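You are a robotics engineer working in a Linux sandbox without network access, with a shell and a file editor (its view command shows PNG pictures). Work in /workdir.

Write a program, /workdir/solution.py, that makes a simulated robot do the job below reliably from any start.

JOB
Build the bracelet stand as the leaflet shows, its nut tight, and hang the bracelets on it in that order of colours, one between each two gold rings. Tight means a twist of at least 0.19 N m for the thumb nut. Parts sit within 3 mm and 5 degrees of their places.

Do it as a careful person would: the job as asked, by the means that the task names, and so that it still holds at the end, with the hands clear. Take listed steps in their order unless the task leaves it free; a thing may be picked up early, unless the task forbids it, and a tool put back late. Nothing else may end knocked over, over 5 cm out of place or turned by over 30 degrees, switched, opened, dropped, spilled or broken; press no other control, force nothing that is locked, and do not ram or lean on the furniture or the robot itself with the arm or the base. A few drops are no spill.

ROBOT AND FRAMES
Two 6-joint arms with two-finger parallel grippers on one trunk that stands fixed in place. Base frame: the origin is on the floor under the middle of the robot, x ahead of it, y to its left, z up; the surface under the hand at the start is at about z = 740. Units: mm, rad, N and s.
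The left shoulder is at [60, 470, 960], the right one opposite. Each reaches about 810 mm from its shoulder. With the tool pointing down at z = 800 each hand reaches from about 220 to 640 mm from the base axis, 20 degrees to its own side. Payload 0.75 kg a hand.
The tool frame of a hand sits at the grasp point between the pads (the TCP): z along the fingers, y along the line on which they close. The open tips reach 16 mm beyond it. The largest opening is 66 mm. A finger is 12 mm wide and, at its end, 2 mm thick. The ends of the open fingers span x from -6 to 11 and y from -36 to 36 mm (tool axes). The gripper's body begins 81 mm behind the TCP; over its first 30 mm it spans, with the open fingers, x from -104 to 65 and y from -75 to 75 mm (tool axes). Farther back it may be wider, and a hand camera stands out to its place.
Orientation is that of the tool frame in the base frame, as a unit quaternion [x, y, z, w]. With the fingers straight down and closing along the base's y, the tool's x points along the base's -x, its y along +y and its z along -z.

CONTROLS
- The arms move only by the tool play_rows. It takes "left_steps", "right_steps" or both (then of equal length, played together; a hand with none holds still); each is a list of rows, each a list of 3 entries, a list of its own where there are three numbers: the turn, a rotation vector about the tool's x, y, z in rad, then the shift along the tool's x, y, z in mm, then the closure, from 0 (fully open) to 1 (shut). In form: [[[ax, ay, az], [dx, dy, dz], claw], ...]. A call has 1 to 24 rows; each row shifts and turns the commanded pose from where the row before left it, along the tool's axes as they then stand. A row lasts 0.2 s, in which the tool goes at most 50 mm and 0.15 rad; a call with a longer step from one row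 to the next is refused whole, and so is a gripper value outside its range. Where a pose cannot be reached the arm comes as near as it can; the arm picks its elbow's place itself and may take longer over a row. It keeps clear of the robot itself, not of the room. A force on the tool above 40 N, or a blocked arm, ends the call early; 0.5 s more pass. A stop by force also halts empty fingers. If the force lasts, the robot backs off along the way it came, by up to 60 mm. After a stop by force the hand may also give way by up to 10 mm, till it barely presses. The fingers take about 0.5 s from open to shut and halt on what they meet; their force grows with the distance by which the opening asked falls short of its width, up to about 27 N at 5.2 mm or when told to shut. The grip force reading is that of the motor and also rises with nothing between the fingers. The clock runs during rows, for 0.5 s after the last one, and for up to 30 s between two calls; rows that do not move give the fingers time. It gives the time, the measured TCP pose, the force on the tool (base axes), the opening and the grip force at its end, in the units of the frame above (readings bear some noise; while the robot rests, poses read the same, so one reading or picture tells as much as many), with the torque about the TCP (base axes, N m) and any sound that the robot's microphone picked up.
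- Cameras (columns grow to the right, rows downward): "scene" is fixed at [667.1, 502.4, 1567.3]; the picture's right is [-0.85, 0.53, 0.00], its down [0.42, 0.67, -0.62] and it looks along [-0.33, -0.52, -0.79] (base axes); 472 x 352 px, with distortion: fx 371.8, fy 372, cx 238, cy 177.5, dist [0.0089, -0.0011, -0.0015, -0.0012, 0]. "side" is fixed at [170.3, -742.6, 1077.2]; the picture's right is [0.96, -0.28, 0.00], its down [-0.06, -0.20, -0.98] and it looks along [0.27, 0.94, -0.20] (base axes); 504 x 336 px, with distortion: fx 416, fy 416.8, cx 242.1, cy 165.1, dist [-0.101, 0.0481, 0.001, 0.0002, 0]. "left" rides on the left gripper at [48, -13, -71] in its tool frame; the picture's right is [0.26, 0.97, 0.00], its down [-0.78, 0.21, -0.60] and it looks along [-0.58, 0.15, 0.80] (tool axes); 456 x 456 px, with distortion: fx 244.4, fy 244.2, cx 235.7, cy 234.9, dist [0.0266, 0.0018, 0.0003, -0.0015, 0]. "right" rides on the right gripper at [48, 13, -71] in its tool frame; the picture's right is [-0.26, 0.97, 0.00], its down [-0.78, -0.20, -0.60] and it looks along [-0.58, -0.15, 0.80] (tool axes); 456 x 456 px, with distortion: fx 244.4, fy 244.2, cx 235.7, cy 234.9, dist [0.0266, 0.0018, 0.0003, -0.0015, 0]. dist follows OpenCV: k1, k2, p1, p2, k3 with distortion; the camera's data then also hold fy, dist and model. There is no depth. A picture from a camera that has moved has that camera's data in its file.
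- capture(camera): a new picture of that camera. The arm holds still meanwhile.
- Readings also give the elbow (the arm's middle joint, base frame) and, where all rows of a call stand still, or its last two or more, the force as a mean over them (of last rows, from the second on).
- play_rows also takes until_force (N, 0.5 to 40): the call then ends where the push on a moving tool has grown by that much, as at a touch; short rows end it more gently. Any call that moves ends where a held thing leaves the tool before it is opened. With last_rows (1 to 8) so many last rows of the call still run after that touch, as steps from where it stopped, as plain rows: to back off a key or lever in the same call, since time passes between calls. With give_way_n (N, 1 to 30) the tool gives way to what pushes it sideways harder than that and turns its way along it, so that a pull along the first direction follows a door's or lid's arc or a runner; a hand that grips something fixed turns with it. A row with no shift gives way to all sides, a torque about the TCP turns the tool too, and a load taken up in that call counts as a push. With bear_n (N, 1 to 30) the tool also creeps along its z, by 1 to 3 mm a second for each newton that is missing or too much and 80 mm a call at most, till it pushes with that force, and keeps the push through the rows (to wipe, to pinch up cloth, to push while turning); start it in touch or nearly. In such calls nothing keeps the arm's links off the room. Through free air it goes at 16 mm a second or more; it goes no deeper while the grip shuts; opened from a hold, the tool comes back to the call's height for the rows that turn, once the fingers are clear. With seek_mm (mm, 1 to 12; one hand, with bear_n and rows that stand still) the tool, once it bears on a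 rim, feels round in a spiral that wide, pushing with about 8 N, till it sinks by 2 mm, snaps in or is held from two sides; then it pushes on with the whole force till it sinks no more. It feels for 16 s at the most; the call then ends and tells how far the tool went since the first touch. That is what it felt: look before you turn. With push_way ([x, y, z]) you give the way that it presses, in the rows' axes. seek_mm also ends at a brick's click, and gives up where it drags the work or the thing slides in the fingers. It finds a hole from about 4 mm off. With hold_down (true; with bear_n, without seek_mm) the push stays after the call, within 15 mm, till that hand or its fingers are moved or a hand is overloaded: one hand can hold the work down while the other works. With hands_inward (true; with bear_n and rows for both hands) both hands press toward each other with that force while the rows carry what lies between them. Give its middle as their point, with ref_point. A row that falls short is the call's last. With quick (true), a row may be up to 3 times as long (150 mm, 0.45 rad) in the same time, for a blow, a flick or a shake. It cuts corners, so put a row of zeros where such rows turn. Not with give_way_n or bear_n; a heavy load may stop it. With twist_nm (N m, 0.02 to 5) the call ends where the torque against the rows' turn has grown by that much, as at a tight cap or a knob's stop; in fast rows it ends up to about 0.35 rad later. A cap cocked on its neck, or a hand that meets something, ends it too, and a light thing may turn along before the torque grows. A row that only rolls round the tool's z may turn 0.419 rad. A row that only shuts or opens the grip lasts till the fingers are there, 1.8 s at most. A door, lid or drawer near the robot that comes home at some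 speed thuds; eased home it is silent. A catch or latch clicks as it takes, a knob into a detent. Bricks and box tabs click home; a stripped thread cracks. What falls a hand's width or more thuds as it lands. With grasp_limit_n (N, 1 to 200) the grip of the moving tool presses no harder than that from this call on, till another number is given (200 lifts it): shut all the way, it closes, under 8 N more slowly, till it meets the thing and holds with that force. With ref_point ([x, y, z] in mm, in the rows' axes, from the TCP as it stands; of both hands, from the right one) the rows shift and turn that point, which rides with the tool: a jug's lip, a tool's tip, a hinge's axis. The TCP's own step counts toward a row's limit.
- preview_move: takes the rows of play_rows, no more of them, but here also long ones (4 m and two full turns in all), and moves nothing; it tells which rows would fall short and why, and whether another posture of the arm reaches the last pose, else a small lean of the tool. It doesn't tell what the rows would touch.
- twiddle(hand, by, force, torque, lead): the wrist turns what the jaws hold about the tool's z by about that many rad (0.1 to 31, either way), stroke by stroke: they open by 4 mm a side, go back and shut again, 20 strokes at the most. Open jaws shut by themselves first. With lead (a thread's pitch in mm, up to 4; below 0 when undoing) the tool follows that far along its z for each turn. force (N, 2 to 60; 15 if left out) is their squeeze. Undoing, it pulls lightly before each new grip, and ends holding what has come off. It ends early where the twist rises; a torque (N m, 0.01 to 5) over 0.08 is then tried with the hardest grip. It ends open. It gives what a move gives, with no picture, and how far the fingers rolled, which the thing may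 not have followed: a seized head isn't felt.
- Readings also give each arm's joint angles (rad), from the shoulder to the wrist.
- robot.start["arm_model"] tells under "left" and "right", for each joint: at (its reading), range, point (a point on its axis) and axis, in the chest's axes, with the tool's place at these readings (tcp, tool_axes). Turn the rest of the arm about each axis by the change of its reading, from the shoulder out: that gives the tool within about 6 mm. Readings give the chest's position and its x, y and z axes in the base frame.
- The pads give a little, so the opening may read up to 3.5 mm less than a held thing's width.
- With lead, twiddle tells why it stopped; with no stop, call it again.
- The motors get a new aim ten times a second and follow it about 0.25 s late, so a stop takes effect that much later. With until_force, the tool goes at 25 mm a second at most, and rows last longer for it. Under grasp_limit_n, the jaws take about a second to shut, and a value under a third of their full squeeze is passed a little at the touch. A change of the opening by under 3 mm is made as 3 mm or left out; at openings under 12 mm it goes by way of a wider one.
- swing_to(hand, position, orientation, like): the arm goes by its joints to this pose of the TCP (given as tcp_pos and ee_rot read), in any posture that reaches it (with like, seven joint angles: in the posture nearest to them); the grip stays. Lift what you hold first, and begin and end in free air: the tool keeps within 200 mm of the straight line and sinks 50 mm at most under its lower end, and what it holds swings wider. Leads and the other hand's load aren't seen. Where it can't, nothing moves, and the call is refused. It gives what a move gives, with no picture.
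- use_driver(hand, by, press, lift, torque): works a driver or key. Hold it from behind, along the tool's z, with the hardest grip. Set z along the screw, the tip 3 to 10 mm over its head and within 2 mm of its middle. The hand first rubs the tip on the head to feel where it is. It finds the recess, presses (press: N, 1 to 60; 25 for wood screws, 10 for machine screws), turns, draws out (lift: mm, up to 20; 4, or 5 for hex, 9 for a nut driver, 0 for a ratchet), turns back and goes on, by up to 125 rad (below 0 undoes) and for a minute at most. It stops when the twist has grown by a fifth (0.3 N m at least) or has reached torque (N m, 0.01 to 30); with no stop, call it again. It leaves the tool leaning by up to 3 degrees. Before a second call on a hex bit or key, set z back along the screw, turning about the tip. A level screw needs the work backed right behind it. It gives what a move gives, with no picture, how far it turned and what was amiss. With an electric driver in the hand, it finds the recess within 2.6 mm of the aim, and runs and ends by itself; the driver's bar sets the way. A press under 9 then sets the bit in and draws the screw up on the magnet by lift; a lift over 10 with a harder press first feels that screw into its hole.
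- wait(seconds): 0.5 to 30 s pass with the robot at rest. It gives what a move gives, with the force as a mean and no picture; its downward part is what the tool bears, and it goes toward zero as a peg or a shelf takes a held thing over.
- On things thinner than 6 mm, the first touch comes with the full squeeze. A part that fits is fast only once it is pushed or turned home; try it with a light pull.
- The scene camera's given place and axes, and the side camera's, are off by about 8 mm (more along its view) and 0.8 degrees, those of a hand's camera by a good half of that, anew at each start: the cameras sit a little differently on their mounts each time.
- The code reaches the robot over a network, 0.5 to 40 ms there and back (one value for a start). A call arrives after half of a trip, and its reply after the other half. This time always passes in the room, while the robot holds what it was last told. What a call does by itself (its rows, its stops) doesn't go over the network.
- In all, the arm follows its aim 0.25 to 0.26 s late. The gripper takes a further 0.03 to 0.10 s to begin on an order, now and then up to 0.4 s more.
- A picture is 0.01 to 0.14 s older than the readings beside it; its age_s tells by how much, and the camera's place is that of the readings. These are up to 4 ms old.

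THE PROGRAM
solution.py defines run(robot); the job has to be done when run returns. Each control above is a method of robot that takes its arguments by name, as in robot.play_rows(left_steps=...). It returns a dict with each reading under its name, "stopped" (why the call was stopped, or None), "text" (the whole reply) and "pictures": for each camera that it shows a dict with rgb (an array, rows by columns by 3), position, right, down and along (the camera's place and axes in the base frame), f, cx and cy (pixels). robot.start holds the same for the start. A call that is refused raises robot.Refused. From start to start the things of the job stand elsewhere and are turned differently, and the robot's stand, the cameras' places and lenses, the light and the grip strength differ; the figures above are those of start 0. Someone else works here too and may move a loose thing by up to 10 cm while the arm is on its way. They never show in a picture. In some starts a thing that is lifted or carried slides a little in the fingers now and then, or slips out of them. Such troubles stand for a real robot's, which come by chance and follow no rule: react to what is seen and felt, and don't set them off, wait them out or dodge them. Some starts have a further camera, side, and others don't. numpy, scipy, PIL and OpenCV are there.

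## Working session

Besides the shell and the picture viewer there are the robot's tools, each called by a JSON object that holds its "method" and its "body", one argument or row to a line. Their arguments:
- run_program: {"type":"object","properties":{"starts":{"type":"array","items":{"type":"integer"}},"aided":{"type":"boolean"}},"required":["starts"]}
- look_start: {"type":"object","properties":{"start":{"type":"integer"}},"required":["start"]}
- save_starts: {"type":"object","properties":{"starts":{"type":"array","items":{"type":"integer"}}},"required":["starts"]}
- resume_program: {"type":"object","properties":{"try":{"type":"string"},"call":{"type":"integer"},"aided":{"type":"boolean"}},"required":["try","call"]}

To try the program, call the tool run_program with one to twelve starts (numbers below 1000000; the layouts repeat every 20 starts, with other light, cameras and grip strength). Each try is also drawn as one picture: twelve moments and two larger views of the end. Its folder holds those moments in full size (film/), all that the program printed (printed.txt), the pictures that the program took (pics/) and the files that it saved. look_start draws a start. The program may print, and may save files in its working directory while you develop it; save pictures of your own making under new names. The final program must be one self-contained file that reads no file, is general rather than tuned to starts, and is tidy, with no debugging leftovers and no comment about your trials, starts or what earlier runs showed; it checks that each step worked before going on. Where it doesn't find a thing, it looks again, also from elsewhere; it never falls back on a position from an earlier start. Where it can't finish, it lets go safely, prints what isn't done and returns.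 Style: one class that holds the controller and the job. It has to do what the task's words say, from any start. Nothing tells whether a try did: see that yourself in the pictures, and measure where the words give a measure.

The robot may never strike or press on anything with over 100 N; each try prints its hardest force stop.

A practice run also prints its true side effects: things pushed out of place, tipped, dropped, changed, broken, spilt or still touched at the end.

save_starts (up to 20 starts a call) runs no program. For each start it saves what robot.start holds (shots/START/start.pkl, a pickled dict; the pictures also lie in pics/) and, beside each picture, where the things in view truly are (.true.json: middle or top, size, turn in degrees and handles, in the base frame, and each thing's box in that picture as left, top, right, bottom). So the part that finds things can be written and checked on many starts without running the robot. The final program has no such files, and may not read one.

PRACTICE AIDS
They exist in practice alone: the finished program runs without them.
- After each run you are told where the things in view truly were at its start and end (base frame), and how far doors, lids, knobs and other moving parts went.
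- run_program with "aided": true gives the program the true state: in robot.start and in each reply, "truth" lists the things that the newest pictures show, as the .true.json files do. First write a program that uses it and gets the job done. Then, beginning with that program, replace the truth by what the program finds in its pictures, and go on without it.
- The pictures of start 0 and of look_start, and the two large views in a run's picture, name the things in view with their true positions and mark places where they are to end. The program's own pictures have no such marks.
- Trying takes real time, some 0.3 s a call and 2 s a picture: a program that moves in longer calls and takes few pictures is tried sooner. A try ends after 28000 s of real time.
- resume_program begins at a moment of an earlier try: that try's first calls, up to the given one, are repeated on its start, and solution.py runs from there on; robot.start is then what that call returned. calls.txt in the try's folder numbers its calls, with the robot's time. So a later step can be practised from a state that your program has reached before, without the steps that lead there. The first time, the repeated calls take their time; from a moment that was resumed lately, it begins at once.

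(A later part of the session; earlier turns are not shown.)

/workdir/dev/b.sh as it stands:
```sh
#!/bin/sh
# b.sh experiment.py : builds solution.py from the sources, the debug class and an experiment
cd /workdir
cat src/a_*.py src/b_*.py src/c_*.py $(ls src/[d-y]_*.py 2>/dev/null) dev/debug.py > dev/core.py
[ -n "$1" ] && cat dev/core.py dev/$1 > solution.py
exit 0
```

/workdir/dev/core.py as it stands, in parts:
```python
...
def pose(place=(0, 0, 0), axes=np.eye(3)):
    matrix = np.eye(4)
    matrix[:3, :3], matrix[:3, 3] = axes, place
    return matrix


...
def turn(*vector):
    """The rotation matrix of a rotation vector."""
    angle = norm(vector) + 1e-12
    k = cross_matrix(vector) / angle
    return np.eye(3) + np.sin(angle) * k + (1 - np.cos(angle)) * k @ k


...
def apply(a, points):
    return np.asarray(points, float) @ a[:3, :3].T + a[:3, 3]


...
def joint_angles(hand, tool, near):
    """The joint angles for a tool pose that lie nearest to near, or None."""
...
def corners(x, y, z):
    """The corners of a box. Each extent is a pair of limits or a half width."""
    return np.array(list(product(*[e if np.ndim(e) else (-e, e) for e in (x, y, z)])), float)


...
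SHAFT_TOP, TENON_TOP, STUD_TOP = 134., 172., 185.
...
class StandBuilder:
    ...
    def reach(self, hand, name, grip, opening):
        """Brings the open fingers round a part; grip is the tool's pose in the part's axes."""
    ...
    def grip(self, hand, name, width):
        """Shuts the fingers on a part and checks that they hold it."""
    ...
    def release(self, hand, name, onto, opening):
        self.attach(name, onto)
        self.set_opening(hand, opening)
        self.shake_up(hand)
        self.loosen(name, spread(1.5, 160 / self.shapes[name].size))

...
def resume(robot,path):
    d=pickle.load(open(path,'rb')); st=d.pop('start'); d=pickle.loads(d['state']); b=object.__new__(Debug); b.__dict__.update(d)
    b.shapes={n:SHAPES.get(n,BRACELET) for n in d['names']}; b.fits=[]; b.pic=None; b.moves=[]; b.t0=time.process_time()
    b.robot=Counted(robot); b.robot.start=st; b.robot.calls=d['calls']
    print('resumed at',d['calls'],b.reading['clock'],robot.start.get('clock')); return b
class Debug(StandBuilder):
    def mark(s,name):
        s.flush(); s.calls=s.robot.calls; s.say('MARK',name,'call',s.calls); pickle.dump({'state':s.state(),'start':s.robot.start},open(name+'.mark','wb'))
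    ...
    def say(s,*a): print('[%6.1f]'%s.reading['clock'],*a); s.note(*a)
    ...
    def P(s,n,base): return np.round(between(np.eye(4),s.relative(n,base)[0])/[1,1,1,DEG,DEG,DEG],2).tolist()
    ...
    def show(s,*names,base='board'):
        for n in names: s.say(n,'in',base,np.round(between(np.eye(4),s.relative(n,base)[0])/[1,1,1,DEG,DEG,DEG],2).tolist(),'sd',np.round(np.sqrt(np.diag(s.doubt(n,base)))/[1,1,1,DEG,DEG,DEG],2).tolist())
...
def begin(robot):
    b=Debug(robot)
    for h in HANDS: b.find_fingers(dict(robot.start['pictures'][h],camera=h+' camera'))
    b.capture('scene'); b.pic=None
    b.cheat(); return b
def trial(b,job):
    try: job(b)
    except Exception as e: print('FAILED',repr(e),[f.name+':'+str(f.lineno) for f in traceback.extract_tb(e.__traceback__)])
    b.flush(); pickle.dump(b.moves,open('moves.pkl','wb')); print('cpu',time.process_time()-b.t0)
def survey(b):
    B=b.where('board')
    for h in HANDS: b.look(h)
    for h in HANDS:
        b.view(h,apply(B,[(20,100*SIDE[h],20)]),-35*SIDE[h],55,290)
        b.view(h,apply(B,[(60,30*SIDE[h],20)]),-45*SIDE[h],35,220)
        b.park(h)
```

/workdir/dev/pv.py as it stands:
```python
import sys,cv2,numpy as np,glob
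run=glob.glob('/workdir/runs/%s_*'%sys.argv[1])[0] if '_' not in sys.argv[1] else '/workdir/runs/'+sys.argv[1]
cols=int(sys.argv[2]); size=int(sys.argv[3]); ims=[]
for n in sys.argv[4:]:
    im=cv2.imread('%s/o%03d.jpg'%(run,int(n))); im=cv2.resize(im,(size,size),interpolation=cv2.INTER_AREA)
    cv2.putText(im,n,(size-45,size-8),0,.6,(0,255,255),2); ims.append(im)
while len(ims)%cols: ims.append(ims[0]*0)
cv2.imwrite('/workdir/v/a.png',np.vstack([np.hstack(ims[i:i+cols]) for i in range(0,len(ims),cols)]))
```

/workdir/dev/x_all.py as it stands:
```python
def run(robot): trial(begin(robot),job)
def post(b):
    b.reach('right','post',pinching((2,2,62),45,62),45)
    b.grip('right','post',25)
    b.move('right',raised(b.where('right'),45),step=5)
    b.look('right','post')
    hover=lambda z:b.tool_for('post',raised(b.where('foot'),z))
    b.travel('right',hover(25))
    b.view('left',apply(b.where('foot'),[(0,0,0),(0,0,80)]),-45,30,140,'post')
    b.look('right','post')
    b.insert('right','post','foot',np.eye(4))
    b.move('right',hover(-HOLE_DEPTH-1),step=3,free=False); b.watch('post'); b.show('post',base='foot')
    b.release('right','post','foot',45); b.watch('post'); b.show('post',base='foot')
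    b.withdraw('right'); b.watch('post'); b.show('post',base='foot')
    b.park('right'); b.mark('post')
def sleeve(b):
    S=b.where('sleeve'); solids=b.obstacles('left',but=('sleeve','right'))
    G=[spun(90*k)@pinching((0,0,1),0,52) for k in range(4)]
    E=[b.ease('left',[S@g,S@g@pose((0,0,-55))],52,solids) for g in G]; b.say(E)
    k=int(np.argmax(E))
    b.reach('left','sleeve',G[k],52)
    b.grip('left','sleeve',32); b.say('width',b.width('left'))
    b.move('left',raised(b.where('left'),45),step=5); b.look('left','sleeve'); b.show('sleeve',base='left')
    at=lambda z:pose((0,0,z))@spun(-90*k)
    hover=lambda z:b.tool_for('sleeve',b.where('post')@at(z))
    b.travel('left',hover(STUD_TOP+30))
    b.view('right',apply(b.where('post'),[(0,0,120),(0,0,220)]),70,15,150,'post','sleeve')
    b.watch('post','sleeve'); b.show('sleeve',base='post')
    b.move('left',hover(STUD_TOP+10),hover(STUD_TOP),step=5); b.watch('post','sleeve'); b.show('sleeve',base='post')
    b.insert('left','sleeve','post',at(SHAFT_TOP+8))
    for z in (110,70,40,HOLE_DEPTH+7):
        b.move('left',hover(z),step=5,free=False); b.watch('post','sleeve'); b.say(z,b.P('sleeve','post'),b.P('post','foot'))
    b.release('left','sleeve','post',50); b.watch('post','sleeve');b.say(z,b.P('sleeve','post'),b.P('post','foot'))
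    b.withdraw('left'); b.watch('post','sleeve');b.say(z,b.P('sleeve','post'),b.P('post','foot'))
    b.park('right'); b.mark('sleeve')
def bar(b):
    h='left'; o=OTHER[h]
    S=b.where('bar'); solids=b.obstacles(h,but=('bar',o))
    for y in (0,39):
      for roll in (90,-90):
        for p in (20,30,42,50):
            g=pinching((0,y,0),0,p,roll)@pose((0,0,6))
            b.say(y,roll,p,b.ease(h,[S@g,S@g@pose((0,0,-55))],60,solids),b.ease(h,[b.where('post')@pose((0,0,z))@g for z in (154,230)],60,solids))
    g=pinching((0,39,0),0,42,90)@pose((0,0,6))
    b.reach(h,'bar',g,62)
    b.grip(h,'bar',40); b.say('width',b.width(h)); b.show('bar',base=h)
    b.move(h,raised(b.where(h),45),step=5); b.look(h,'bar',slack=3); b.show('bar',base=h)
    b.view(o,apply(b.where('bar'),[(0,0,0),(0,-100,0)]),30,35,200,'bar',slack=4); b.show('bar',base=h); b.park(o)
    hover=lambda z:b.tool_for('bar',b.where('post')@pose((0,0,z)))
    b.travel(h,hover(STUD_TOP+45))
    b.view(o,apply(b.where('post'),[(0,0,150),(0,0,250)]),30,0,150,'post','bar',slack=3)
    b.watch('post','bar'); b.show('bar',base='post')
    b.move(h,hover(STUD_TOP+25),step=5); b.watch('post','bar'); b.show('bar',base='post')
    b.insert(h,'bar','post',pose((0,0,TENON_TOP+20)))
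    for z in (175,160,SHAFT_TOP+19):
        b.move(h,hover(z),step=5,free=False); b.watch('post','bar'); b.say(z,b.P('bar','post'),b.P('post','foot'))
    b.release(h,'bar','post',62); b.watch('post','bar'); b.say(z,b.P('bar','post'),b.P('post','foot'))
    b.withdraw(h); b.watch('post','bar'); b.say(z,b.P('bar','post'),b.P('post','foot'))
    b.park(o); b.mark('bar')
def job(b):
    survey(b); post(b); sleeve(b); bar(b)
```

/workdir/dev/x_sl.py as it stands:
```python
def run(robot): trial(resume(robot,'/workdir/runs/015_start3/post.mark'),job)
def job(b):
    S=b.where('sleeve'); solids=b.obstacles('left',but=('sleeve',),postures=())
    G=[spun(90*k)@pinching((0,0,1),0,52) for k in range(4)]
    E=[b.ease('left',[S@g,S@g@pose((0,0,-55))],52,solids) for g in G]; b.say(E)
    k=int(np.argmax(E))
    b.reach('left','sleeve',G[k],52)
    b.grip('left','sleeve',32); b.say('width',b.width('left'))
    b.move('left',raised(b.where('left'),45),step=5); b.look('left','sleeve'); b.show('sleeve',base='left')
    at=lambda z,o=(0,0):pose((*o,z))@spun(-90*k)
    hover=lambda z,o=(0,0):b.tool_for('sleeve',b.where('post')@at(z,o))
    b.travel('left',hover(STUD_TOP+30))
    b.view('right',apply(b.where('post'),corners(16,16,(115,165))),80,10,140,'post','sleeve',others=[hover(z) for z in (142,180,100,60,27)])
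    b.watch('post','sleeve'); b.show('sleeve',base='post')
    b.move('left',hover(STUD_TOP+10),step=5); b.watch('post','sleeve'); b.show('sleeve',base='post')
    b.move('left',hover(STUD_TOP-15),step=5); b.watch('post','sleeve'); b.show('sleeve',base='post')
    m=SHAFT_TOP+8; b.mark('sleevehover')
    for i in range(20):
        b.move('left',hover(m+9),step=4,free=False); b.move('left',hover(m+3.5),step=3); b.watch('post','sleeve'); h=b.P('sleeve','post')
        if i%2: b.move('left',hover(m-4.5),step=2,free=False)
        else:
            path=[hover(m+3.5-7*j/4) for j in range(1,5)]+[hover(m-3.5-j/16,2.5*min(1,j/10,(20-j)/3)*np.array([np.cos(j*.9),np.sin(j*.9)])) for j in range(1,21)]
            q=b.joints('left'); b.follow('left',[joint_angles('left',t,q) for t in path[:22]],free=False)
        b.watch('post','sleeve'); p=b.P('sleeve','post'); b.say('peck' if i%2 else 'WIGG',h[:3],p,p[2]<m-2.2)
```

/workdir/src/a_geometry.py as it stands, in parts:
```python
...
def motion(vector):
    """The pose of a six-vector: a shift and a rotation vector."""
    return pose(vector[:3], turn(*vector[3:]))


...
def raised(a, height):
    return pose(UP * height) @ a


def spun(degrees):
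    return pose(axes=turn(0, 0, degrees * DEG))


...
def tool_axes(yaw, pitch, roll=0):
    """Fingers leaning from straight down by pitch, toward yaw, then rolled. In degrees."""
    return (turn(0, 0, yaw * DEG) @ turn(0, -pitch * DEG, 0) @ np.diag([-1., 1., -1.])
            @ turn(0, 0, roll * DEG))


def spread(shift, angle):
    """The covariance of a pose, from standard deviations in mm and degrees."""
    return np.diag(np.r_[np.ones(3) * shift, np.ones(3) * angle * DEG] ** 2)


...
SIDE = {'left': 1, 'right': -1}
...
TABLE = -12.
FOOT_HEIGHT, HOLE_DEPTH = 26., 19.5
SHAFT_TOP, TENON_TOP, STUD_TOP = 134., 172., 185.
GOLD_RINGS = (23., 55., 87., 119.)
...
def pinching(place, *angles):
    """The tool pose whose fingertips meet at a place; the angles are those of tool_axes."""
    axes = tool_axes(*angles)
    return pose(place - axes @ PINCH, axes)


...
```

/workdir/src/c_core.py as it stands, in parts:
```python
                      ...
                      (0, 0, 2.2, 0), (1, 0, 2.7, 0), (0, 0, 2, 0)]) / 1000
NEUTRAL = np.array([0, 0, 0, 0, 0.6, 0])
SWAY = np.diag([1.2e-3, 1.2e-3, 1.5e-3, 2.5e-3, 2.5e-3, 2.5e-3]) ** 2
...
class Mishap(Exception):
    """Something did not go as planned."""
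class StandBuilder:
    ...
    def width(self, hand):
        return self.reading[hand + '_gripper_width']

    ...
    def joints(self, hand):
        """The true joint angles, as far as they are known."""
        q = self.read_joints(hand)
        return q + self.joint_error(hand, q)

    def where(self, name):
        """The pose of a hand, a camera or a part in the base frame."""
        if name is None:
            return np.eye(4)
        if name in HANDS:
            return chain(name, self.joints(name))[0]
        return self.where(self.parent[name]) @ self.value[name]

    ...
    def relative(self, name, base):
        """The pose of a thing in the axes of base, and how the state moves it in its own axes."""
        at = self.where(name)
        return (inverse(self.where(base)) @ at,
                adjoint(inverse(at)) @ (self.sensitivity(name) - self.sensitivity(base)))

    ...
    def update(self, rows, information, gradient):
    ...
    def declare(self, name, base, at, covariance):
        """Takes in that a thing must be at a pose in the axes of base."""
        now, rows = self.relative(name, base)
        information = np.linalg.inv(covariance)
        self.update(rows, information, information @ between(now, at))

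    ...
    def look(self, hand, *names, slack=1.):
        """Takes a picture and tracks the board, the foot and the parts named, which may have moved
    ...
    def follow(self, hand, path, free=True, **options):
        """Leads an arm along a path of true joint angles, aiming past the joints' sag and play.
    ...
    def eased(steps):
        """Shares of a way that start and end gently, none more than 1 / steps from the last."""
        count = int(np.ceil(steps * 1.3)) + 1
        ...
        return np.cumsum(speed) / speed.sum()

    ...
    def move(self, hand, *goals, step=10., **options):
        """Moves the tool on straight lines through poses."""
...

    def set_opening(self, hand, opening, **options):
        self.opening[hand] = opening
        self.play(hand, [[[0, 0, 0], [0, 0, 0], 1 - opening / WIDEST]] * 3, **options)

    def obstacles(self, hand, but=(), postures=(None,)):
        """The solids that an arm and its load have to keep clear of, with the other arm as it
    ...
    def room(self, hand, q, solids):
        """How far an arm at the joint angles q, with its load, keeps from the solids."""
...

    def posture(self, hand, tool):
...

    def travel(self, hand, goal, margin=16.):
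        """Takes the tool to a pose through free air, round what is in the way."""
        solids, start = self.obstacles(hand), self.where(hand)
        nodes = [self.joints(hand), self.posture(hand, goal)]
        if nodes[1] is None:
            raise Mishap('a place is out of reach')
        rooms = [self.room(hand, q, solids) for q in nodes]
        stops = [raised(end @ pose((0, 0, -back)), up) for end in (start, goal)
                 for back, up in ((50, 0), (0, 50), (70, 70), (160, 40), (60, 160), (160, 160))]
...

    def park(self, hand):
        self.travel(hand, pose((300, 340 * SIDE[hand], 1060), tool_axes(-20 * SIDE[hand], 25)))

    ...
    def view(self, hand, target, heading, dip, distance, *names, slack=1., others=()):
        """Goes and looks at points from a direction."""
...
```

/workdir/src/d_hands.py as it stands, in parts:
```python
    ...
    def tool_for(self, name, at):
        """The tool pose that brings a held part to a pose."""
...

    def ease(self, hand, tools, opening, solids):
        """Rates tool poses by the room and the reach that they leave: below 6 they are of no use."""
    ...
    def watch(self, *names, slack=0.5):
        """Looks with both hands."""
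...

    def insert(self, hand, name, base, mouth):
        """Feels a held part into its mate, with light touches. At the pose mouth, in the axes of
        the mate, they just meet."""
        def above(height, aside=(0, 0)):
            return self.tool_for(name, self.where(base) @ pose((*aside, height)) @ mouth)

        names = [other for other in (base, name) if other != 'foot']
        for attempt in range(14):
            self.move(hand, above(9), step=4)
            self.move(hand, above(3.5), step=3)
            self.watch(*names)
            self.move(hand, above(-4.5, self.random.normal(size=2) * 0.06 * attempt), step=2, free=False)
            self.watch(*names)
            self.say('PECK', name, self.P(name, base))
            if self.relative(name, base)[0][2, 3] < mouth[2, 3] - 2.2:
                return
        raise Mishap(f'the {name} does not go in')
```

{"method": "resume_program", "body": {
  "try": "015_start3",
  "call": 65,
  "aided": true
}}

```text
start 3: the program ran to its end; ended at 298 s after 166 calls; force stops 0; side effects: tbar shoe is still touched; picture: runs/016_start3/film.png
truly, at the start (base frame, mm): square post middle [538.0, -175.0, 846.0], turned -90.0 degrees; square sleeve middle [521.0, 312.0, 760.0], turned 178.0 degrees; velvet bar middle [330.0, 35.0, 780.0], turned -90.0 degrees; bead bracelet middle [427.0, 230.0, 792.0], turned -172.0 degrees; bead bracelet middle [427.0, -210.0, 792.0], turned -172.0 degrees; bead bracelet middle [427.0, -110.0, 792.0], turned -172.0 degrees; bead bracelet middle [427.0, 280.0, 792.0], turned -172.0 degrees; bead bracelet middle [427.0, 180.0, 792.0], turned -172.0 degrees; bead bracelet middle [427.0, -160.0, 792.0], turned -172.0 degrees; thumb nut middle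 [535.0, 260.0, 760.0], turned 90.0 degrees; bracelet board middle [435.0, 35.0, 761.0], turned -90.0 degrees; marble foot middle [495.0, 35.0, 765.0], turned -90.0 degrees; bracelet stand leaflet middle [712.0, -48.0, 873.0], turned -84.0 degrees
truly, at the end (base frame, mm): square post middle [495.0, 36.0, 851.0], turned -90.0 degrees; square sleeve middle [496.0, 35.0, 901.0], turned -89.0 degrees; velvet bar middle [330.0, 35.0, 780.0], turned -90.0 degrees; bead bracelet middle [427.0, 229.0, 792.0], turned 90.0 degrees; bead bracelet middle [427.0, -211.0, 792.0], turned 90.0 degrees; bead bracelet middle [427.0, -111.0, 792.0], turned 90.0 degrees; bead bracelet middle [427.0, 279.0, 792.0], turned 90.0 degrees; bead bracelet middle [427.0, 179.0, 792.0], turned 90.0 degrees; bead bracelet middle [427.0, -161.0, 792.0], turned 90.0 degrees; thumb nut middle [535.0, 260.0, 760.0], turned 90.0 degrees; marble foot middle [495.0, 35.0, 765.0], turned -90.0 degrees; bracelet board middle [435.0, 35.0, 761.0], turned -90.0 degrees; bracelet stand leaflet middle [712.0, -48.0, 873.0], turned -84.0 degrees
resumed at 65 88.9 88.9
[  88.9] [-inf, np.float64(9.777426465588816), np.float64(-10.011912778485112), np.float64(-3.692796187438262)]
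[ 105.8] width 31.3
[ 109.4] sleeve in left [4.99, 0.52, 15.64, 94.32, -97.03, -44.48] sd [0.19, 0.8, 0.21, 0.24, 0.33, 0.52]
[ 128.2] sleeve in post [1.42, 1.36, 219.91, -1.23, -1.63, -90.45] sd [0.25, 0.15, 0.27, 0.24, 0.3, 0.5]
[ 131.2] sleeve in post [1.07, 0.11, 194.71, -0.23, 0.07, -89.99] sd [0.39, 0.14, 0.2, 0.22, 0.28, 0.46]
[ 134.0] sleeve in post [-0.24, 0.11, 171.47, 0.02, 0.35, -90.67] sd [0.1, 0.15, 0.14, 0.2, 0.18, 0.39]
[ 134.0] MARK sleevehover call 91
[ 144.2] WIGG [0.12, -1.5, 145.68] [-0.3, -0.03, 138.93, -0.07, 0.67, -90.4] True
[ 151.1] peck [0.06, 0.92, 146.59] [-0.2, 1.44, 142.74, -0.76, -1.24, -89.57] False
[ 160.2] WIGG [0.27, -2.32, 144.29] [-0.22, -1.91, 143.37, 0.71, -0.82, -90.57] False
[ 166.9] peck [-1.2, -0.84, 147.04] [-0.97, -1.67, 143.32, 0.94, -0.8, -90.69] False
[ 176.3] WIGG [1.58, -1.04, 146.49] [1.09, 1.2, 143.2, -0.54, -1.0, -90.35] False
[ 182.3] peck [0.48, -1.35, 144.92] [-0.1, -0.43, 135.54, -0.26, 0.8, -89.93] True
[ 192.2] WIGG [-0.37, 0.8, 144.47] [-0.52, -0.1, 137.05, 0.48, 0.76, -89.85] True
[ 199.0] peck [-0.82, 0.97, 144.04] [0.1, -0.27, 137.58, 0.39, 0.07, -90.09] True
[ 209.1] WIGG [-0.03, 0.06, 145.0] [-0.02, -0.16, 137.4, -0.47, 0.69, -90.09] True
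[ 216.1] peck [-2.02, -0.18, 145.66] [1.39, 0.44, 142.79, 0.25, -0.97, -89.94] False
[ 225.7] WIGG [-0.09, -0.91, 146.46] [0.33, -0.59, 135.48, -0.4, 0.9, -90.0] True
[ 232.6] peck [-3.36, 1.96, 143.1] [-2.75, 1.63, 143.12, 0.43, -2.9, -90.19] False
[ 242.1] WIGG [3.0, -3.27, 144.4] [2.89, -2.14, 143.36, 0.29, 0.35, -89.97] False
[ 248.6] peck [0.36, 0.89, 145.14] [0.76, -0.02, 137.34, 0.85, -0.67, -90.38] True
[ 258.7] WIGG [0.51, -1.34, 145.28] [0.14, -0.1, 137.44, -0.31, 0.58, -90.23] True
[ 265.5] peck [-1.62, 1.31, 144.68] [-1.42, 1.51, 143.05, 0.48, -2.46, -89.97] False
[ 274.9] WIGG [3.13, -4.03, 146.36] [0.12, -0.39, 138.21, -0.19, 0.86, -90.08] True
[ 281.6] peck [-1.69, 0.62, 143.83] [-1.43, 0.57, 143.15, 0.62, -2.19, -89.98] False
[ 291.0] WIGG [3.26, -2.96, 143.95] [-2.85, 2.05, 142.9, 0.1, -2.16, -89.27] False
[ 297.7] peck [3.26, -3.77, 146.23] [2.11, -0.78, 143.58, 0.16, -0.85, -90.62] False
cpu 16.665355273
```

```bash
cd /workdir; grep -E "move|peck|WIGG" runs/016_start3/log.txt | sed -n 9,90p | cut -c1-130 | awk '/move/{print} /peck|WIGG/{print $3,$4,$NF}' | head -64; cd dev; python3 pv.py 016 3 640 48 49 51
```

```text
[ 136.8]   move l 8 [485.  34. 920.] e [ 0.  3. -6. -5.  1.  7.] [ 0.2 -0.8 -0.6] F [-1.0, 2.4, 0.3]
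[ 138.5]   move l 4 [486.  34. 915.] e [ -1.   5. -11.  -4.   6.   4.] [ 0.6 -1.3  0.5] F [1.5, -0.3, 0.9]
[ 144.2]   move l 22 [484.  34. 908.] e [ 3. -8. 12.  6. -4. -3.] [0.3 2.5 0.8] F [-3.9, 6.4, 0.1]
WIGG [0.12, True
[ 146.5]   move l 5 [485.  35. 922.] e [ 2. -4.  3.  1.  3.  4.] [0.5 1.7 1.6] F [1.0, -0.2, -5.1]
[ 148.4]   move l 5 [485.  33. 917.] e [ 0. -2. -2.  3.  1. -2.] [ 0.8 -0.3  2.3] F [-0.1, -0.7, 0.3]
[ 151.1]   move l 7 [485.  32. 912.] e [-3. -6.  0.  8.  2. -6.] [-0.2 -0.8  4.1] F [-3.0, 4.9, 2.6]
peck [0.06, False
[ 153.1]   move l 4 [485.  32. 919.] e [ -0.   2.   5.   6.  -3. -11.] [-0.1  0.5 -2. ] F [0.7, 1.0, -3.5]
[ 154.6]   move l 3 [485.  31. 914.] e [ 0.  1.  5.  5. -5. -5.] [-0.1  0.3 -1.9] F [-0.7, 3.0, 1.4]
[ 160.2]   move l 22 [485.  31. 914.] e [-0. -6. -5.  9.  3.  2.] [ 1.7 -0.8  6.7] F [-3.6, 5.2, 5.2]
WIGG [0.27, False
[ 162.3]   move l 4 [484.  31. 921.] e [ -4.  -3.   9.  14.  -5. -15.] [-1.5 -1.   0.4] F [1.4, -1.4, -4.1]
[ 164.0]   move l 4 [484.  31. 917.] e [-3. -5.  3. -1. -2.  2.] [-1.5 -1.2  1.6] F [-2.9, 3.5, -0.3]
[ 166.9]   move l 8 [486.  32. 912.] e [ 0. -7.  0.  8. -2.  8.] [ 1.  -0.7  5.2] F [-3.3, 4.8, 4.9]
peck [-1.2, False
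[ 169.0]   move l 4 [487.  33. 920.] e [-2. -1.  5. 11.  0. -8.] [-0.3  0.2 -0. ] F [0.9, -1.4, -4.4]
[ 170.7]   move l 4 [487.  32. 916.] e [-0. -4.  1. -2. -3. -3.] [-0.4 -0.7  1.6] F [1.2, -1.7, 1.2]
[ 176.3]   move l 22 [486.  32. 912.] e [ 2. -4. -7.  3.  5.  3.] [2.4 0.3 5. ] F [-3.2, 5.3, 3.3]
WIGG [1.58, False
[ 178.4]   move l 4 [486.  31. 918.] e [ 2.  3.  2.  1. -1. -3.] [ 0.7  1.3 -2.7] F [-3.4, 4.9, -0.4]
[ 179.9]   move l 3 [486.  31. 914.] e [ 3.  1. -0. -4.  0.  5.] [ 0.7  1.1 -0.8] F [1.1, 0.1, 3.0]
[ 182.3]   move l 6 [484.  31. 905.] e [-2.  2. -0. -2.  0.  2.] [-0.8 -0.6 -1.2] F [0.0, -1.0, 1.5]
peck [0.48, True
[ 184.8]   move l 6 [484.  33. 920.] e [ 1. -1.  1. -2.  1.  2.] [0.2 0.9 0.2] F [4.1, -6.2, -3.6]
[ 186.5]   move l 4 [484.  32. 914.] e [ 1. -1.  4.  4. -4. -4.] [ 0.5  0.4 -0.5] F [0.8, 0.1, 1.5]
[ 192.2]   move l 22 [485.  32. 906.] e [2. 2. 0. 2. 4. 5.] [ 0.8  1.6 -0.9] F [-3.2, 4.8, -0.3]
WIGG [-0.37, True
[ 194.6]   move l 6 [485.  32. 922.] e [-1. -1. -2.  0.  6. -1.] [-0.1  0.5  1.5] F [2.3, -5.0, -3.4]
[ 196.5]   move l 5 [484.  32. 914.] e [-1.  0.  1. -1.  0.  1.] [-0.4 -0.1 -0.6] F [-1.0, 1.8, 0.0]
[ 199.0]   move l 6 [485.  31. 906.] e [-2.  3. -2. -0.  6.  2.] [-0.6  0.1 -0.8] F [-4.2, 4.9, -0.2]
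peck [-0.82, True
[ 201.5]   move l 6 [485.  32. 922.] e [-1. -3.  2.  3.  3. -1.] [-0.2  0.8  1.4] F [0.1, -1.7, -4.8]
[ 203.4]   move l 5 [486.  31. 914.] e [-1.  3. -4.  1.  3. -4.] [ 0.3 -0.3 -0.1] F [-0.1, -0.2, 1.4]
[ 209.1]   move l 22 [483.  31. 906.] e [ 0. -4.  7.  0.  1.  3.] [-0.8  1.4 -0.3] F [-3.6, 5.5, -0.4]
WIGG [-0.03, True
[ 211.5]   move l 6 [483.  31. 922.] e [ 1. -3. -1. -4. -1.  4.] [ 0.1 -0.3  1.8] F [3.3, -4.7, -3.3]
[ 213.4]   move l 5 [483.  30. 916.] e [-1. -1. -1. -0. -0. -0.] [-0.4 -1.   1.3] F [0.1, -0.5, 1.7]
[ 216.1]   move l 7 [486.  30. 911.] e [ 0. -4. -5.  5.  4.  5.] [ 1.3 -0.3  4.7] F [-4.0, 4.9, 3.0]
peck [-2.02, False
[ 218.2]   move l 4 [486.  30. 923.] e [ 2. -3. -2.  4.  5.  2.] [1.3 1.3 2.5] F [0.8, -3.0, -3.7]
[ 220.1]   move l 5 [485.  29. 916.] e [-1. -2.  0.  4.  4.  1.] [-0.2  0.3  1.3] F [1.3, -1.2, 1.4]
[ 225.7]   move l 22 [482.  30. 904.] e [ -2.   2.   8.   8.   1. -13.] [-1.2  1.  -2.7] F [-4.0, 6.8, 0.3]
WIGG [-0.09, True
[ 228.4]   move l 7 [482.  31. 920.] e [ 1. -2.  1. -4.  3.  4.] [-0.2  0.9  0.5] F [4.6, -7.9, -3.1]
[ 230.1]   move l 4 [482.  31. 913.] e [ 1.  1.  3. -2.  0.  3.] [-0.2  1.  -1.9] F [-1.0, 2.7, 1.5]
[ 232.6]   move l 6 [487.  28. 912.] e [ 2. -8. -1.  5. -5.  5.] [ 1.6 -0.7  5.3] F [-3.8, 5.6, 4.0]
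peck [-3.36, False
[ 234.9]   move l 5 [490.  26. 919.] e [0. 2. 1. 1. 2. 3.] [-0.2  0.8 -1.3] F [-4.3, 7.5, -0.4]
[ 236.4]   move l 3 [490.  26. 914.] e [  1.   4.  -8. -10.  11.  11.] [-0.2  0.8 -1.2] F [-0.2, 0.9, 1.1]
[ 242.1]   move l 22 [487.  28. 912.] e [ 1. -6. -5.  7.  1. -1.] [ 2.2 -0.3  6. ] F [-3.3, 6.0, 3.3]
WIGG [3.0, False
[ 244.1]   move l 4 [485.  30. 921.] e [ 2. -2.  1.  5. -3. -4.] [1.1 0.1 1.8] F [4.4, -5.9, -2.4]
[ 246.0]   move l 5 [485.  30. 913.] e [ 2.  1.  0.  2. -4. -0.] [ 0.8  0.  -0.7] F [-0.6, -0.3, 1.3]
[ 248.6]   move l 7 [485.  29. 906.] e [ 0.  2.  0.  8. -2. -5.] [ 0.9 -0.1 -0.1] F [-0.3, -0.9, 0.8]
peck [0.36, True
[ 251.1]   move l 6 [484.  28. 922.] e [-2. -4. -0. -1.  2. -1.] [-0.9 -0.7  2.5] F [2.8, -5.8, -2.7]
[ 253.0]   move l 5 [485.  27. 914.] e [-2.  2. -1.  6. -2. -3.] [-0.1 -1.3  0. ] F [-0.5, -0.3, 0.8]
[ 258.7]   move l 22 [484.  29. 906.] e [ 3. -4.  7.  1. -3.  0.] [0.5 1.6 0.2] F [-2.4, 4.9, 0.1]
WIGG [0.51, True
[ 261.1]   move l 6 [485.  29. 922.] e [ 3. -3. -1. -1.  0.  2.] [1.2 0.8 2.1] F [1.4, -3.2, -4.0]
[ 263.0]   move l 5 [483.  29. 913.] e [ 1. -1.  3. -3.  0.  1.] [-0.3  0.9 -1. ] F [-1.0, 0.5, 0.3]
[ 265.5]   move l 6 [487.  27. 912.] e [ 2. -9.  3. 12. -8. -3.] [ 2.1 -0.4  6.1] F [-3.8, 5.1, 3.7]
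peck [-1.62, False
```

View /workdir/v/a.png

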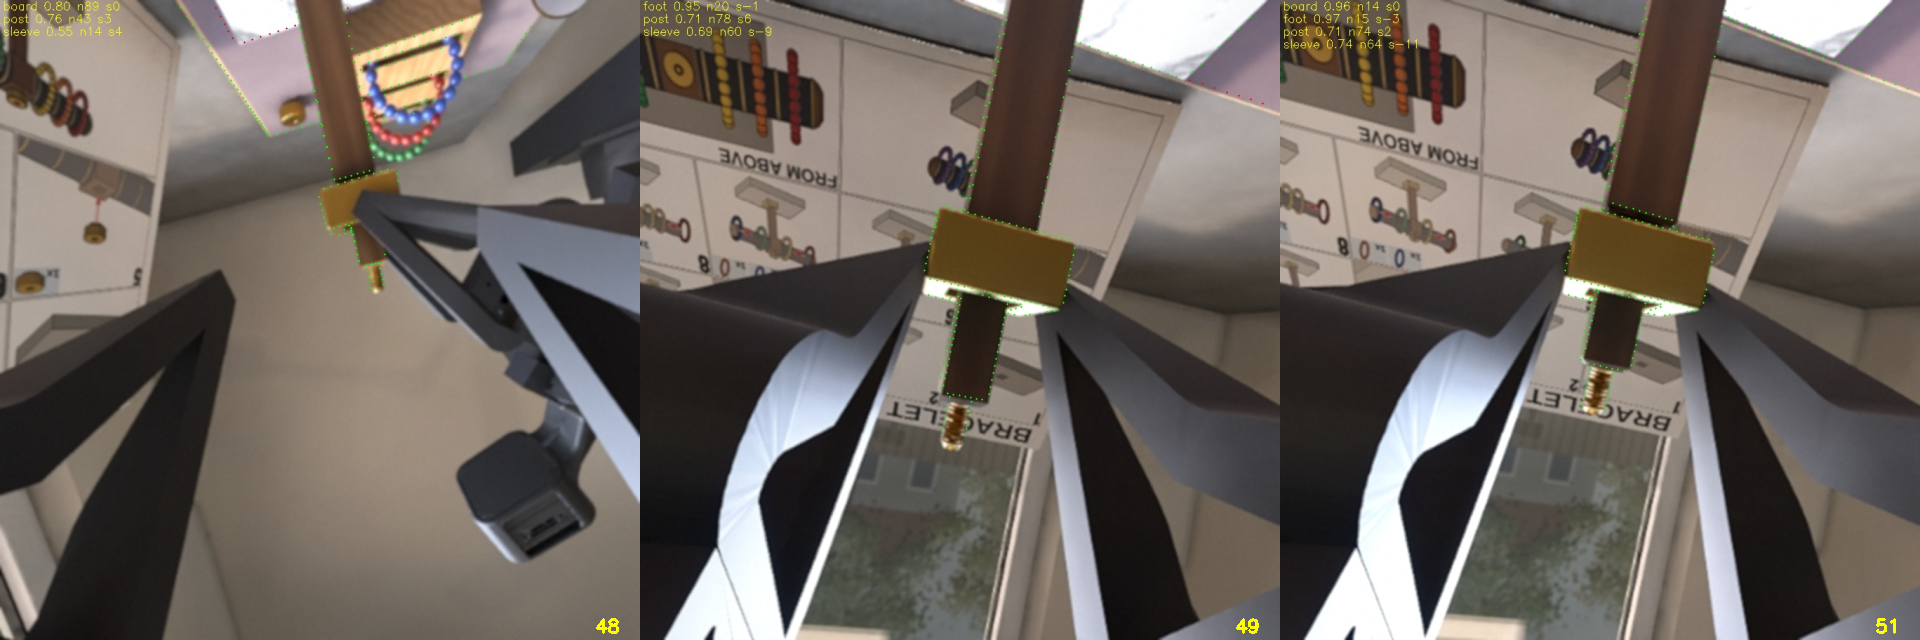

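```bash
cd /workdir; python3 - <<'EOF'
s=open('src/d_hands.py').read()
a=s.index("    def insert(self")
s=s[:a]+'''    def insert(self, hand, name, base, mouth):
        """Feels a held part into its mate with light, circling touches. At the pose mouth, in the
        axes of the mate, the two just meet."""
        def above(height, aside=(0, 0)):
            return self.tool_for(name, self.where(base) @ pose((*aside, height)) @ mouth)

        def offset():
            self.watch(*[part for part in (base, name) if part != 'foot'])
            return self.relative(name, base)[0][:3, 3] - mouth[:3, 3]

        for attempt in range(10):
            for _ in range(4):
                self.move(hand, above(8), step=4, free=not self.touching[hand])
                offset()
                self.move(hand, above(3.5), step=3)
                if norm(offset()[:2]) < 1.3:
                    break
            self.say('HOVER', name, self.P(name, base))
            aside = self.random.normal(size=2) * 0.1 * attempt
            spiral = [above(2.5 - 0.4 * k, aside + 0.12 * k * turn(0, 0, 0.9 * k)[0, :2]) for k in range(17)]
            self.trace(hand, spiral + [above(-5, aside)], free=False)
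            sunk = offset()[2] < -2.2
            self.say('PECK', name, self.P(name, base), sunk)
            if sunk:
                return
        raise Mishap(f'the {name} does not go in')
'''
open('src/d_hands.py','w').write(s)
s=open('src/c_core.py').read()
s=s.replace('''    def set_opening(self''','''    def trace(self, hand, tools, **options):
        """Moves the tool through poses that lie close together, one to a row."""
        path = [self.joints(hand)]
        for tool in tools:
            path.append(joint_angles(hand, tool, path[-1]))
            if path[-1] is None:
                raise Mishap('a place is out of reach')
        return self.follow(hand, path[1:], **options)

    def set_opening(self''')
open('src/c_core.py','w').write(s)
s=open('dev/x_all.py').read()
s=s.replace("b.obstacles('left',but=('sleeve','right'))","b.obstacles('left',but=('sleeve',),postures=())").replace("b.obstacles(h,but=('bar',o))","b.obstacles(h,but=('bar',),postures=())")
s=s.replace("b.view('right',apply(b.where('post'),[(0,0,120),(0,0,220)]),70,15,150,'post','sleeve')","b.view('right',apply(b.where('post'),corners(16,16,(115,165))),80,10,140,'post','sleeve',others=[hover(z) for z in (142,180,100,60,27)])")
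s=s.replace("b.move('left',hover(STUD_TOP+10),hover(STUD_TOP),step=5); b.watch('post','sleeve'); b.show('sleeve',base='post')","b.move('left',hover(STUD_TOP+10),step=5); b.watch('post','sleeve'); b.move('left',hover(STUD_TOP-15),step=5); b.watch('post','sleeve')")
s=s.replace("b.view(o,apply(b.where('post'),[(0,0,150),(0,0,250)]),30,0,150,'post','bar',slack=3)","b.view(o,apply(b.where('post'),corners(20,17,(150,215))),20,0,150,'post','bar',slack=3,others=[hover(z) for z in (192,154)])")
s=s.replace("b.view('left',apply(b.where('foot'),[(0,0,0),(0,0,80)]),-45,30,140,'post')","b.view('left',apply(b.where('foot'),corners(10,10,(0.5,40))),-45,30,140,'post',others=[hover(0),hover(-20)])")
s=s.replace("def run(robot): trial(begin(robot),job)","def run(robot): trial(resume(robot,'/workdir/runs/015_start3/post.mark'),job)").replace("survey(b); post(b); sleeve","sleeve")
s=s.replace("b.say(y,roll,p,b.ease(h,[S@g,S@g@pose((0,0,-55))],60,solids),b.ease(h,[b.where('post')@pose((0,0,z))@g for z in (154,230)],60,solids))","b.say(y,roll,p,np.round([b.ease(h,[S@g,S@g@pose((0,0,-55))],60,solids),b.ease(h,[b.where('post')@pose((0,0,z))@g for z in (154,230)],60,solids)]))")
open('dev/x_all.py','w').write(s)
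EOF
dev/b.sh x_all.py
```

```text
(no output)
```

{"method": "resume_program", "body": {
  "try": "015_start3",
  "call": 65,
  "aided": true
}}

```text
start 3: the program ran to its end; ended at 240 s after 114 calls; force stops 0; side effects: none; picture: runs/017_start3/film.png
truly, at the start (base frame, mm): square post middle [538.0, -175.0, 846.0], turned -90.0 degrees; square sleeve middle [521.0, 312.0, 760.0], turned 178.0 degrees; velvet bar middle [330.0, 35.0, 780.0], turned -90.0 degrees; bead bracelet middle [427.0, 230.0, 792.0], turned -172.0 degrees; bead bracelet middle [427.0, -210.0, 792.0], turned -172.0 degrees; bead bracelet middle [427.0, -110.0, 792.0], turned -172.0 degrees; bead bracelet middle [427.0, 280.0, 792.0], turned -172.0 degrees; bead bracelet middle [427.0, 180.0, 792.0], turned -172.0 degrees; bead bracelet middle [427.0, -160.0, 792.0], turned -172.0 degrees; thumb nut middle [535.0, 260.0, 760.0], turned 90.0 degrees; bracelet board middle [435.0, 35.0, 761.0], turned -90.0 degrees; marble foot middle [495.0, 35.0, 765.0], turned -90.0 degrees; bracelet stand leaflet middle [712.0, -48.0, 873.0], turned -84.0 degrees
truly, at the end (base frame, mm): square post middle [495.0, 35.0, 850.0], turned -89.0 degrees; square sleeve middle [495.0, 35.0, 786.0], turned -89.0 degrees; velvet bar middle [495.0, 34.0, 913.0], turned -89.0 degrees; bead bracelet middle [427.0, 229.0, 792.0], turned 90.0 degrees; bead bracelet middle [427.0, -211.0, 792.0], turned 90.0 degrees; bead bracelet middle [427.0, -111.0, 792.0], turned 90.0 degrees; bead bracelet middle [427.0, 279.0, 792.0], turned 90.0 degrees; bead bracelet middle [427.0, 179.0, 792.0], turned 90.0 degrees; bead bracelet middle [427.0, -161.0, 792.0], turned 90.0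 degrees; thumb nut middle [535.0, 260.0, 760.0], turned 90.0 degrees; marble foot middle [495.0, 35.0, 765.0], turned -90.0 degrees; bracelet board middle [435.0, 35.0, 761.0], turned -90.0 degrees; bracelet stand leaflet middle [712.0, -48.0, 873.0], turned -84.0 degrees
5, 0.25, 0.24, 0.31, 0.49]
[ 146.0] HOVER sleeve [1.13, 0.36, 146.23, 0.41, -0.52, -89.89]
[ 150.8] PECK sleeve [-0.62, -0.12, 138.33, 0.59, -0.18, -89.88] True
[ 153.9] 110 [-0.28, -0.25, 110.72, 0.26, 0.01, -90.25] [-0.87, 0.07, -20.87, 0.08, -0.15, 0.5]
[ 157.5] 70 [0.52, -0.51, 71.36, 0.05, -0.0, -90.3] [-0.83, 0.22, -21.01, -0.02, -0.15, 0.48]
[ 160.8] 40 [0.57, -0.48, 40.92, -0.31, 0.47, -89.95] [-0.81, 0.02, -20.94, 0.04, -0.14, 0.51]
[ 163.0] 26.5 [0.22, -0.58, 28.89, 0.1, 0.3, -90.22] [-0.79, 0.01, -20.95, 0.03, -0.14, 0.52]
[ 164.4] 26.5 [0.54, -0.4, 28.48, 0.11, 0.71, -89.78] [-0.79, 0.01, -20.98, 0.02, -0.14, 0.53]
[ 167.4] 26.5 [1.09, -0.34, 28.39, 0.17, 0.56, -89.78] [-0.79, -0.04, -20.97, 0.0, -0.12, 0.53]
[ 175.4] MARK sleeve call 130
[ 175.4] 0 90 20 [ 23. -inf]
[ 175.4] 0 90 30 [14. 16.]
[ 175.4] 0 90 42 [-18.  19.]
[ 175.4] 0 90 50 [-43.  11.]
[ 175.4] 0 -90 20 [ 23. -inf]
[ 175.4] 0 -90 30 [-inf  22.]
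[ 175.4] 0 -90 42 [-18.  19.]
[ 175.4] 0 -90 50 [-43.  11.]
[ 175.4] 39 90 20 [23. 20.]
[ 175.4] 39 90 30 [14. 40.]
[ 175.4] 39 90 42 [-18.  40.]
[ 175.4] 39 90 50 [-42.  40.]
[ 175.4] 39 -90 20 [-inf  25.]
[ 175.4] 39 -90 30 [-inf  40.]
[ 175.4] 39 -90 42 [-18.  40.]
[ 175.4] 39 -90 50 [-42.  40.]
[ 190.6] width 39.1
[ 190.6] bar in left [-34.46, 0.06, 8.36, -102.7, -102.78, -39.4] sd [0.51, 0.67, 0.35, 0.12, 0.21, 0.13]
[ 194.4] bar in left [-33.99, -0.1, 7.99, -102.67, -102.72, -39.37] sd [0.43, 0.56, 0.32, 0.11, 0.16, 0.12]
[ 199.8] bar in left [-33.79, -0.16, 7.89, -102.71, -102.72, -39.32] sd [0.3, 0.33, 0.24, 0.11, 0.15, 0.12]
[ 216.9] bar in post [0.58, -0.81, 227.1, 0.12, 0.22, 0.05] sd [0.2, 0.15, 0.23, 0.07, 0.13, 0.21]
[ 219.6] bar in post [-1.39, 0.12, 206.53, -0.03, 0.2, -0.33] sd [0.2, 0.13, 0.19, 0.07, 0.11, 0.19]
[ 223.3] HOVER bar [-0.4, 0.55, 195.08, 0.25, 0.27, 0.04]
[ 228.2] PECK bar [-0.08, -0.19, 189.79, -0.73, -0.25, -0.38] True
[ 230.5] 175 [-0.33, -0.25, 178.1, -0.63, -0.46, 0.07] [-0.06, 0.15, -21.67, 0.51, 0.05, 0.67]
[ 233.0] 160 [0.45, -0.54, 160.03, -0.26, 0.25, 0.01] [0.11, 0.26, -21.63, 0.6, -0.1, 0.71]
[ 234.8] 153.0 [0.65, 0.03, 157.01, -0.64, -0.31, -0.02] [0.02, 0.26, -22.06, 0.93, -0.11, 0.78]
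[ 236.5] 153.0 [-0.08, -0.18, 156.45, -0.45, 0.29, 0.21] [-0.15, 0.84, -22.33, 0.59, -0.12, 0.58]
[ 239.6] 153.0 [-0.22, 0.03, 156.31, -0.36, 0.41, 0.12] [-0.43, 0.61, -22.17, 0.48, -0.07, 0.9]
FAILED Mishap('there is no free way') ['trial:1130', 'job:1200', 'bar:1198', 'park:926', 'travel:913']
cpu 13.261466709
```

```bash
cd /workdir; python3 - <<'EOF'
s=open('src/a_geometry.py').read()
s=s.replace("FOOT_HEIGHT, HOLE_DEPTH = 26., 19.5","FOOT_HEIGHT, HOLE_DEPTH = 26., 20.").replace("134., 172., 185.","135., 173., 185.")
open('src/a_geometry.py','w').write(s)
s=open('src/c_core.py').read()
a=s.index("    def travel(self"); b=s.index("    def park(self")
s=s[:a]+'''    def route(self, hand, nodes, solids, margin):
        """The shortest free way in joint space from the first posture to the second, by way of others."""
        rooms = [self.room(hand, q, solids) for q in nodes[:2]]
        lengths = norm((np.array(nodes)[:, None] - nodes) * JOINT_LEVERS, axis=2)
        costs, checked = lengths + 60, set()

        def clear(a, b):
            for share in self.random.permutation(np.linspace(0, 1, int(lengths[a, b] / 18) + 2)):
                ends = [rooms[k] - 2 + 0.1 * lengths[a, b] * far
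                        for k, far in ((a, share), (b, 1 - share)) if k < 2]
                if self.room(hand, nodes[a] + share * (nodes[b] - nodes[a]), solids) < min([margin] + ends):
                    return False
            return True

        while True:
            previous = dijkstra(costs, indices=1, return_predecessors=True)[1]
            if previous[0] < 0:
                return None
            legs = [(0, previous[0])]
            while legs[-1][1] != 1:
                legs.append((legs[-1][1], previous[legs[-1][1]]))
            blocked = next((leg for leg in legs if leg not in checked and not clear(*leg)), None)
            if blocked is None:
                return [nodes[a] + share * (nodes[b] - nodes[a]) for a, b in legs
                        for share in self.eased(lengths[a, b] / 38)]
            checked.update(legs[:legs.index(blocked)])
            costs[blocked] = costs[blocked[::-1]] = np.inf

    def travel(self, hand, goal):
        """Takes the tool to a pose through free air, round what is in the way."""
        solids, ends = self.obstacles(hand), (self.where(hand), goal)
        nodes = [self.joints(hand), self.posture(hand, goal)]
        if nodes[1] is None:
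            raise Mishap('a place is out of reach')
        stops = [raised(end @ pose((0, 0, -back)), up) for end in ends
                 for back, up in ((50, 0), (0, 50), (70, 70), (160, 40), (60, 160), (160, 160))]
        stops += [pose((x, y * SIDE[hand], z), tool_axes(-20 * SIDE[hand], 35)) for x, y, z in
                  ((330, 330, 1080), (350, 160, 1090), (480, 280, 1080), (300, 200, 950))]
        for margin in (16, 14, 10, 6):
            postures = (self.posture(hand, stop) for stop in stops)
            nodes += [q for q in postures if q is not None and self.room(hand, q, solids) > margin]
            path = self.route(hand, nodes, solids, margin)
            if path:
                return self.follow(hand, path)
            stops = [end @ motion(self.random.normal(size=6) * (size, size, size, .2, .2, .2))
                     for end in ends for size in np.linspace(20, 120, 20)]
        raise Mishap('there is no free way')

'''+s[b:]
s=s.replace("NEUTRAL = ","JOINT_LEVERS = np.array([600, 600, 450, 100, 200, 80])\nNEUTRAL = ")
open('src/c_core.py','w').write(s)
s=open('dev/x_all.py').read()
s=s.replace("def job(b):\n    sleeve(b); bar(b)","def job(b):\n    survey(b); post(b); sleeve(b); bar(b); nut(b)").replace("trial(resume(robot,'/workdir/runs/015_start3/post.mark'),job)","trial(begin(robot),job)")
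s=s.replace("b.release('right','post','foot',45);","b.release('right','post','foot',45); b.declare('post','foot',pose((0,0,-HOLE_DEPTH)),spread((.4,.4,.1),2));")
a=s.index("    for y in (0,39):"); b=s.index("    g=pinching((0,39,0),0,42,90)")
s=s[:a]+s[b:].replace("pinching((0,39,0),0,42,90)","pinching((0,39,0),0,32,90)")
s+='''
def nut(b):
    h='left'; o='right'
    S=b.where('nut'); solids=b.obstacles(h,but=('nut',),postures=())
    G=[spun(a)@pinching((0,0,1),0,45) for a in range(0,360,15)]
    E=[b.ease(h,[S@g,S@g@pose((0,0,-55))],44,solids) for g in G]; b.say(np.round(E))
    k=int(np.argmax(E)); g=G[k]
    b.reach(h,'nut',g,44); b.grip(h,'nut',26); b.say('width',b.width(h))
    b.move(h,raised(b.where(h),45),step=5); b.look(h,'nut'); b.show('nut',base=h)
    hover=lambda z,yaw:b.tool_for('nut',b.where('post')@pose((0,0,z))@spun(yaw-15*k))
    b.say([(a,round(b.ease(h,[hover(STUD_TOP+z,a) for z in (0,20)],44,solids),0)) for a in range(40,-140,-15)])
    b.travel(h,hover(STUD_TOP+35,0))
    b.view(o,apply(b.where('post'),corners(13,13,(177,210))),60,10,140,'post','nut',others=[hover(STUD_TOP+8,0)])
    b.watch('post','bar','nut'); b.show('nut',base='post')
    for z in (20,12,12):
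        b.move(h,hover(STUD_TOP+z,0),step=4); b.watch('post','bar','nut'); b.say(z,b.P('nut','post'))
    b.mark('nuthover')
    for z in (4,0):
        b.move(h,hover(STUD_TOP+z,0),step=2,free=False); b.watch('post','bar','nut'); b.say(z,b.P('nut','post'),b.reading['left_force'])
    b.park(o)
    for a in (-20,-40,-60,-80):
        b.move(h,hover(STUD_TOP+2,a),step=10,free=False); b.look(h,'post','bar','nut'); b.say(a,b.P('nut','post'),b.reading['left_force'],b.reading['left_moment'],b.truth['thumb nut'])
'''
open('dev/x_all.py','w').write(s)
EOF
dev/b.sh x_all.py
```

```text
(no output)
```

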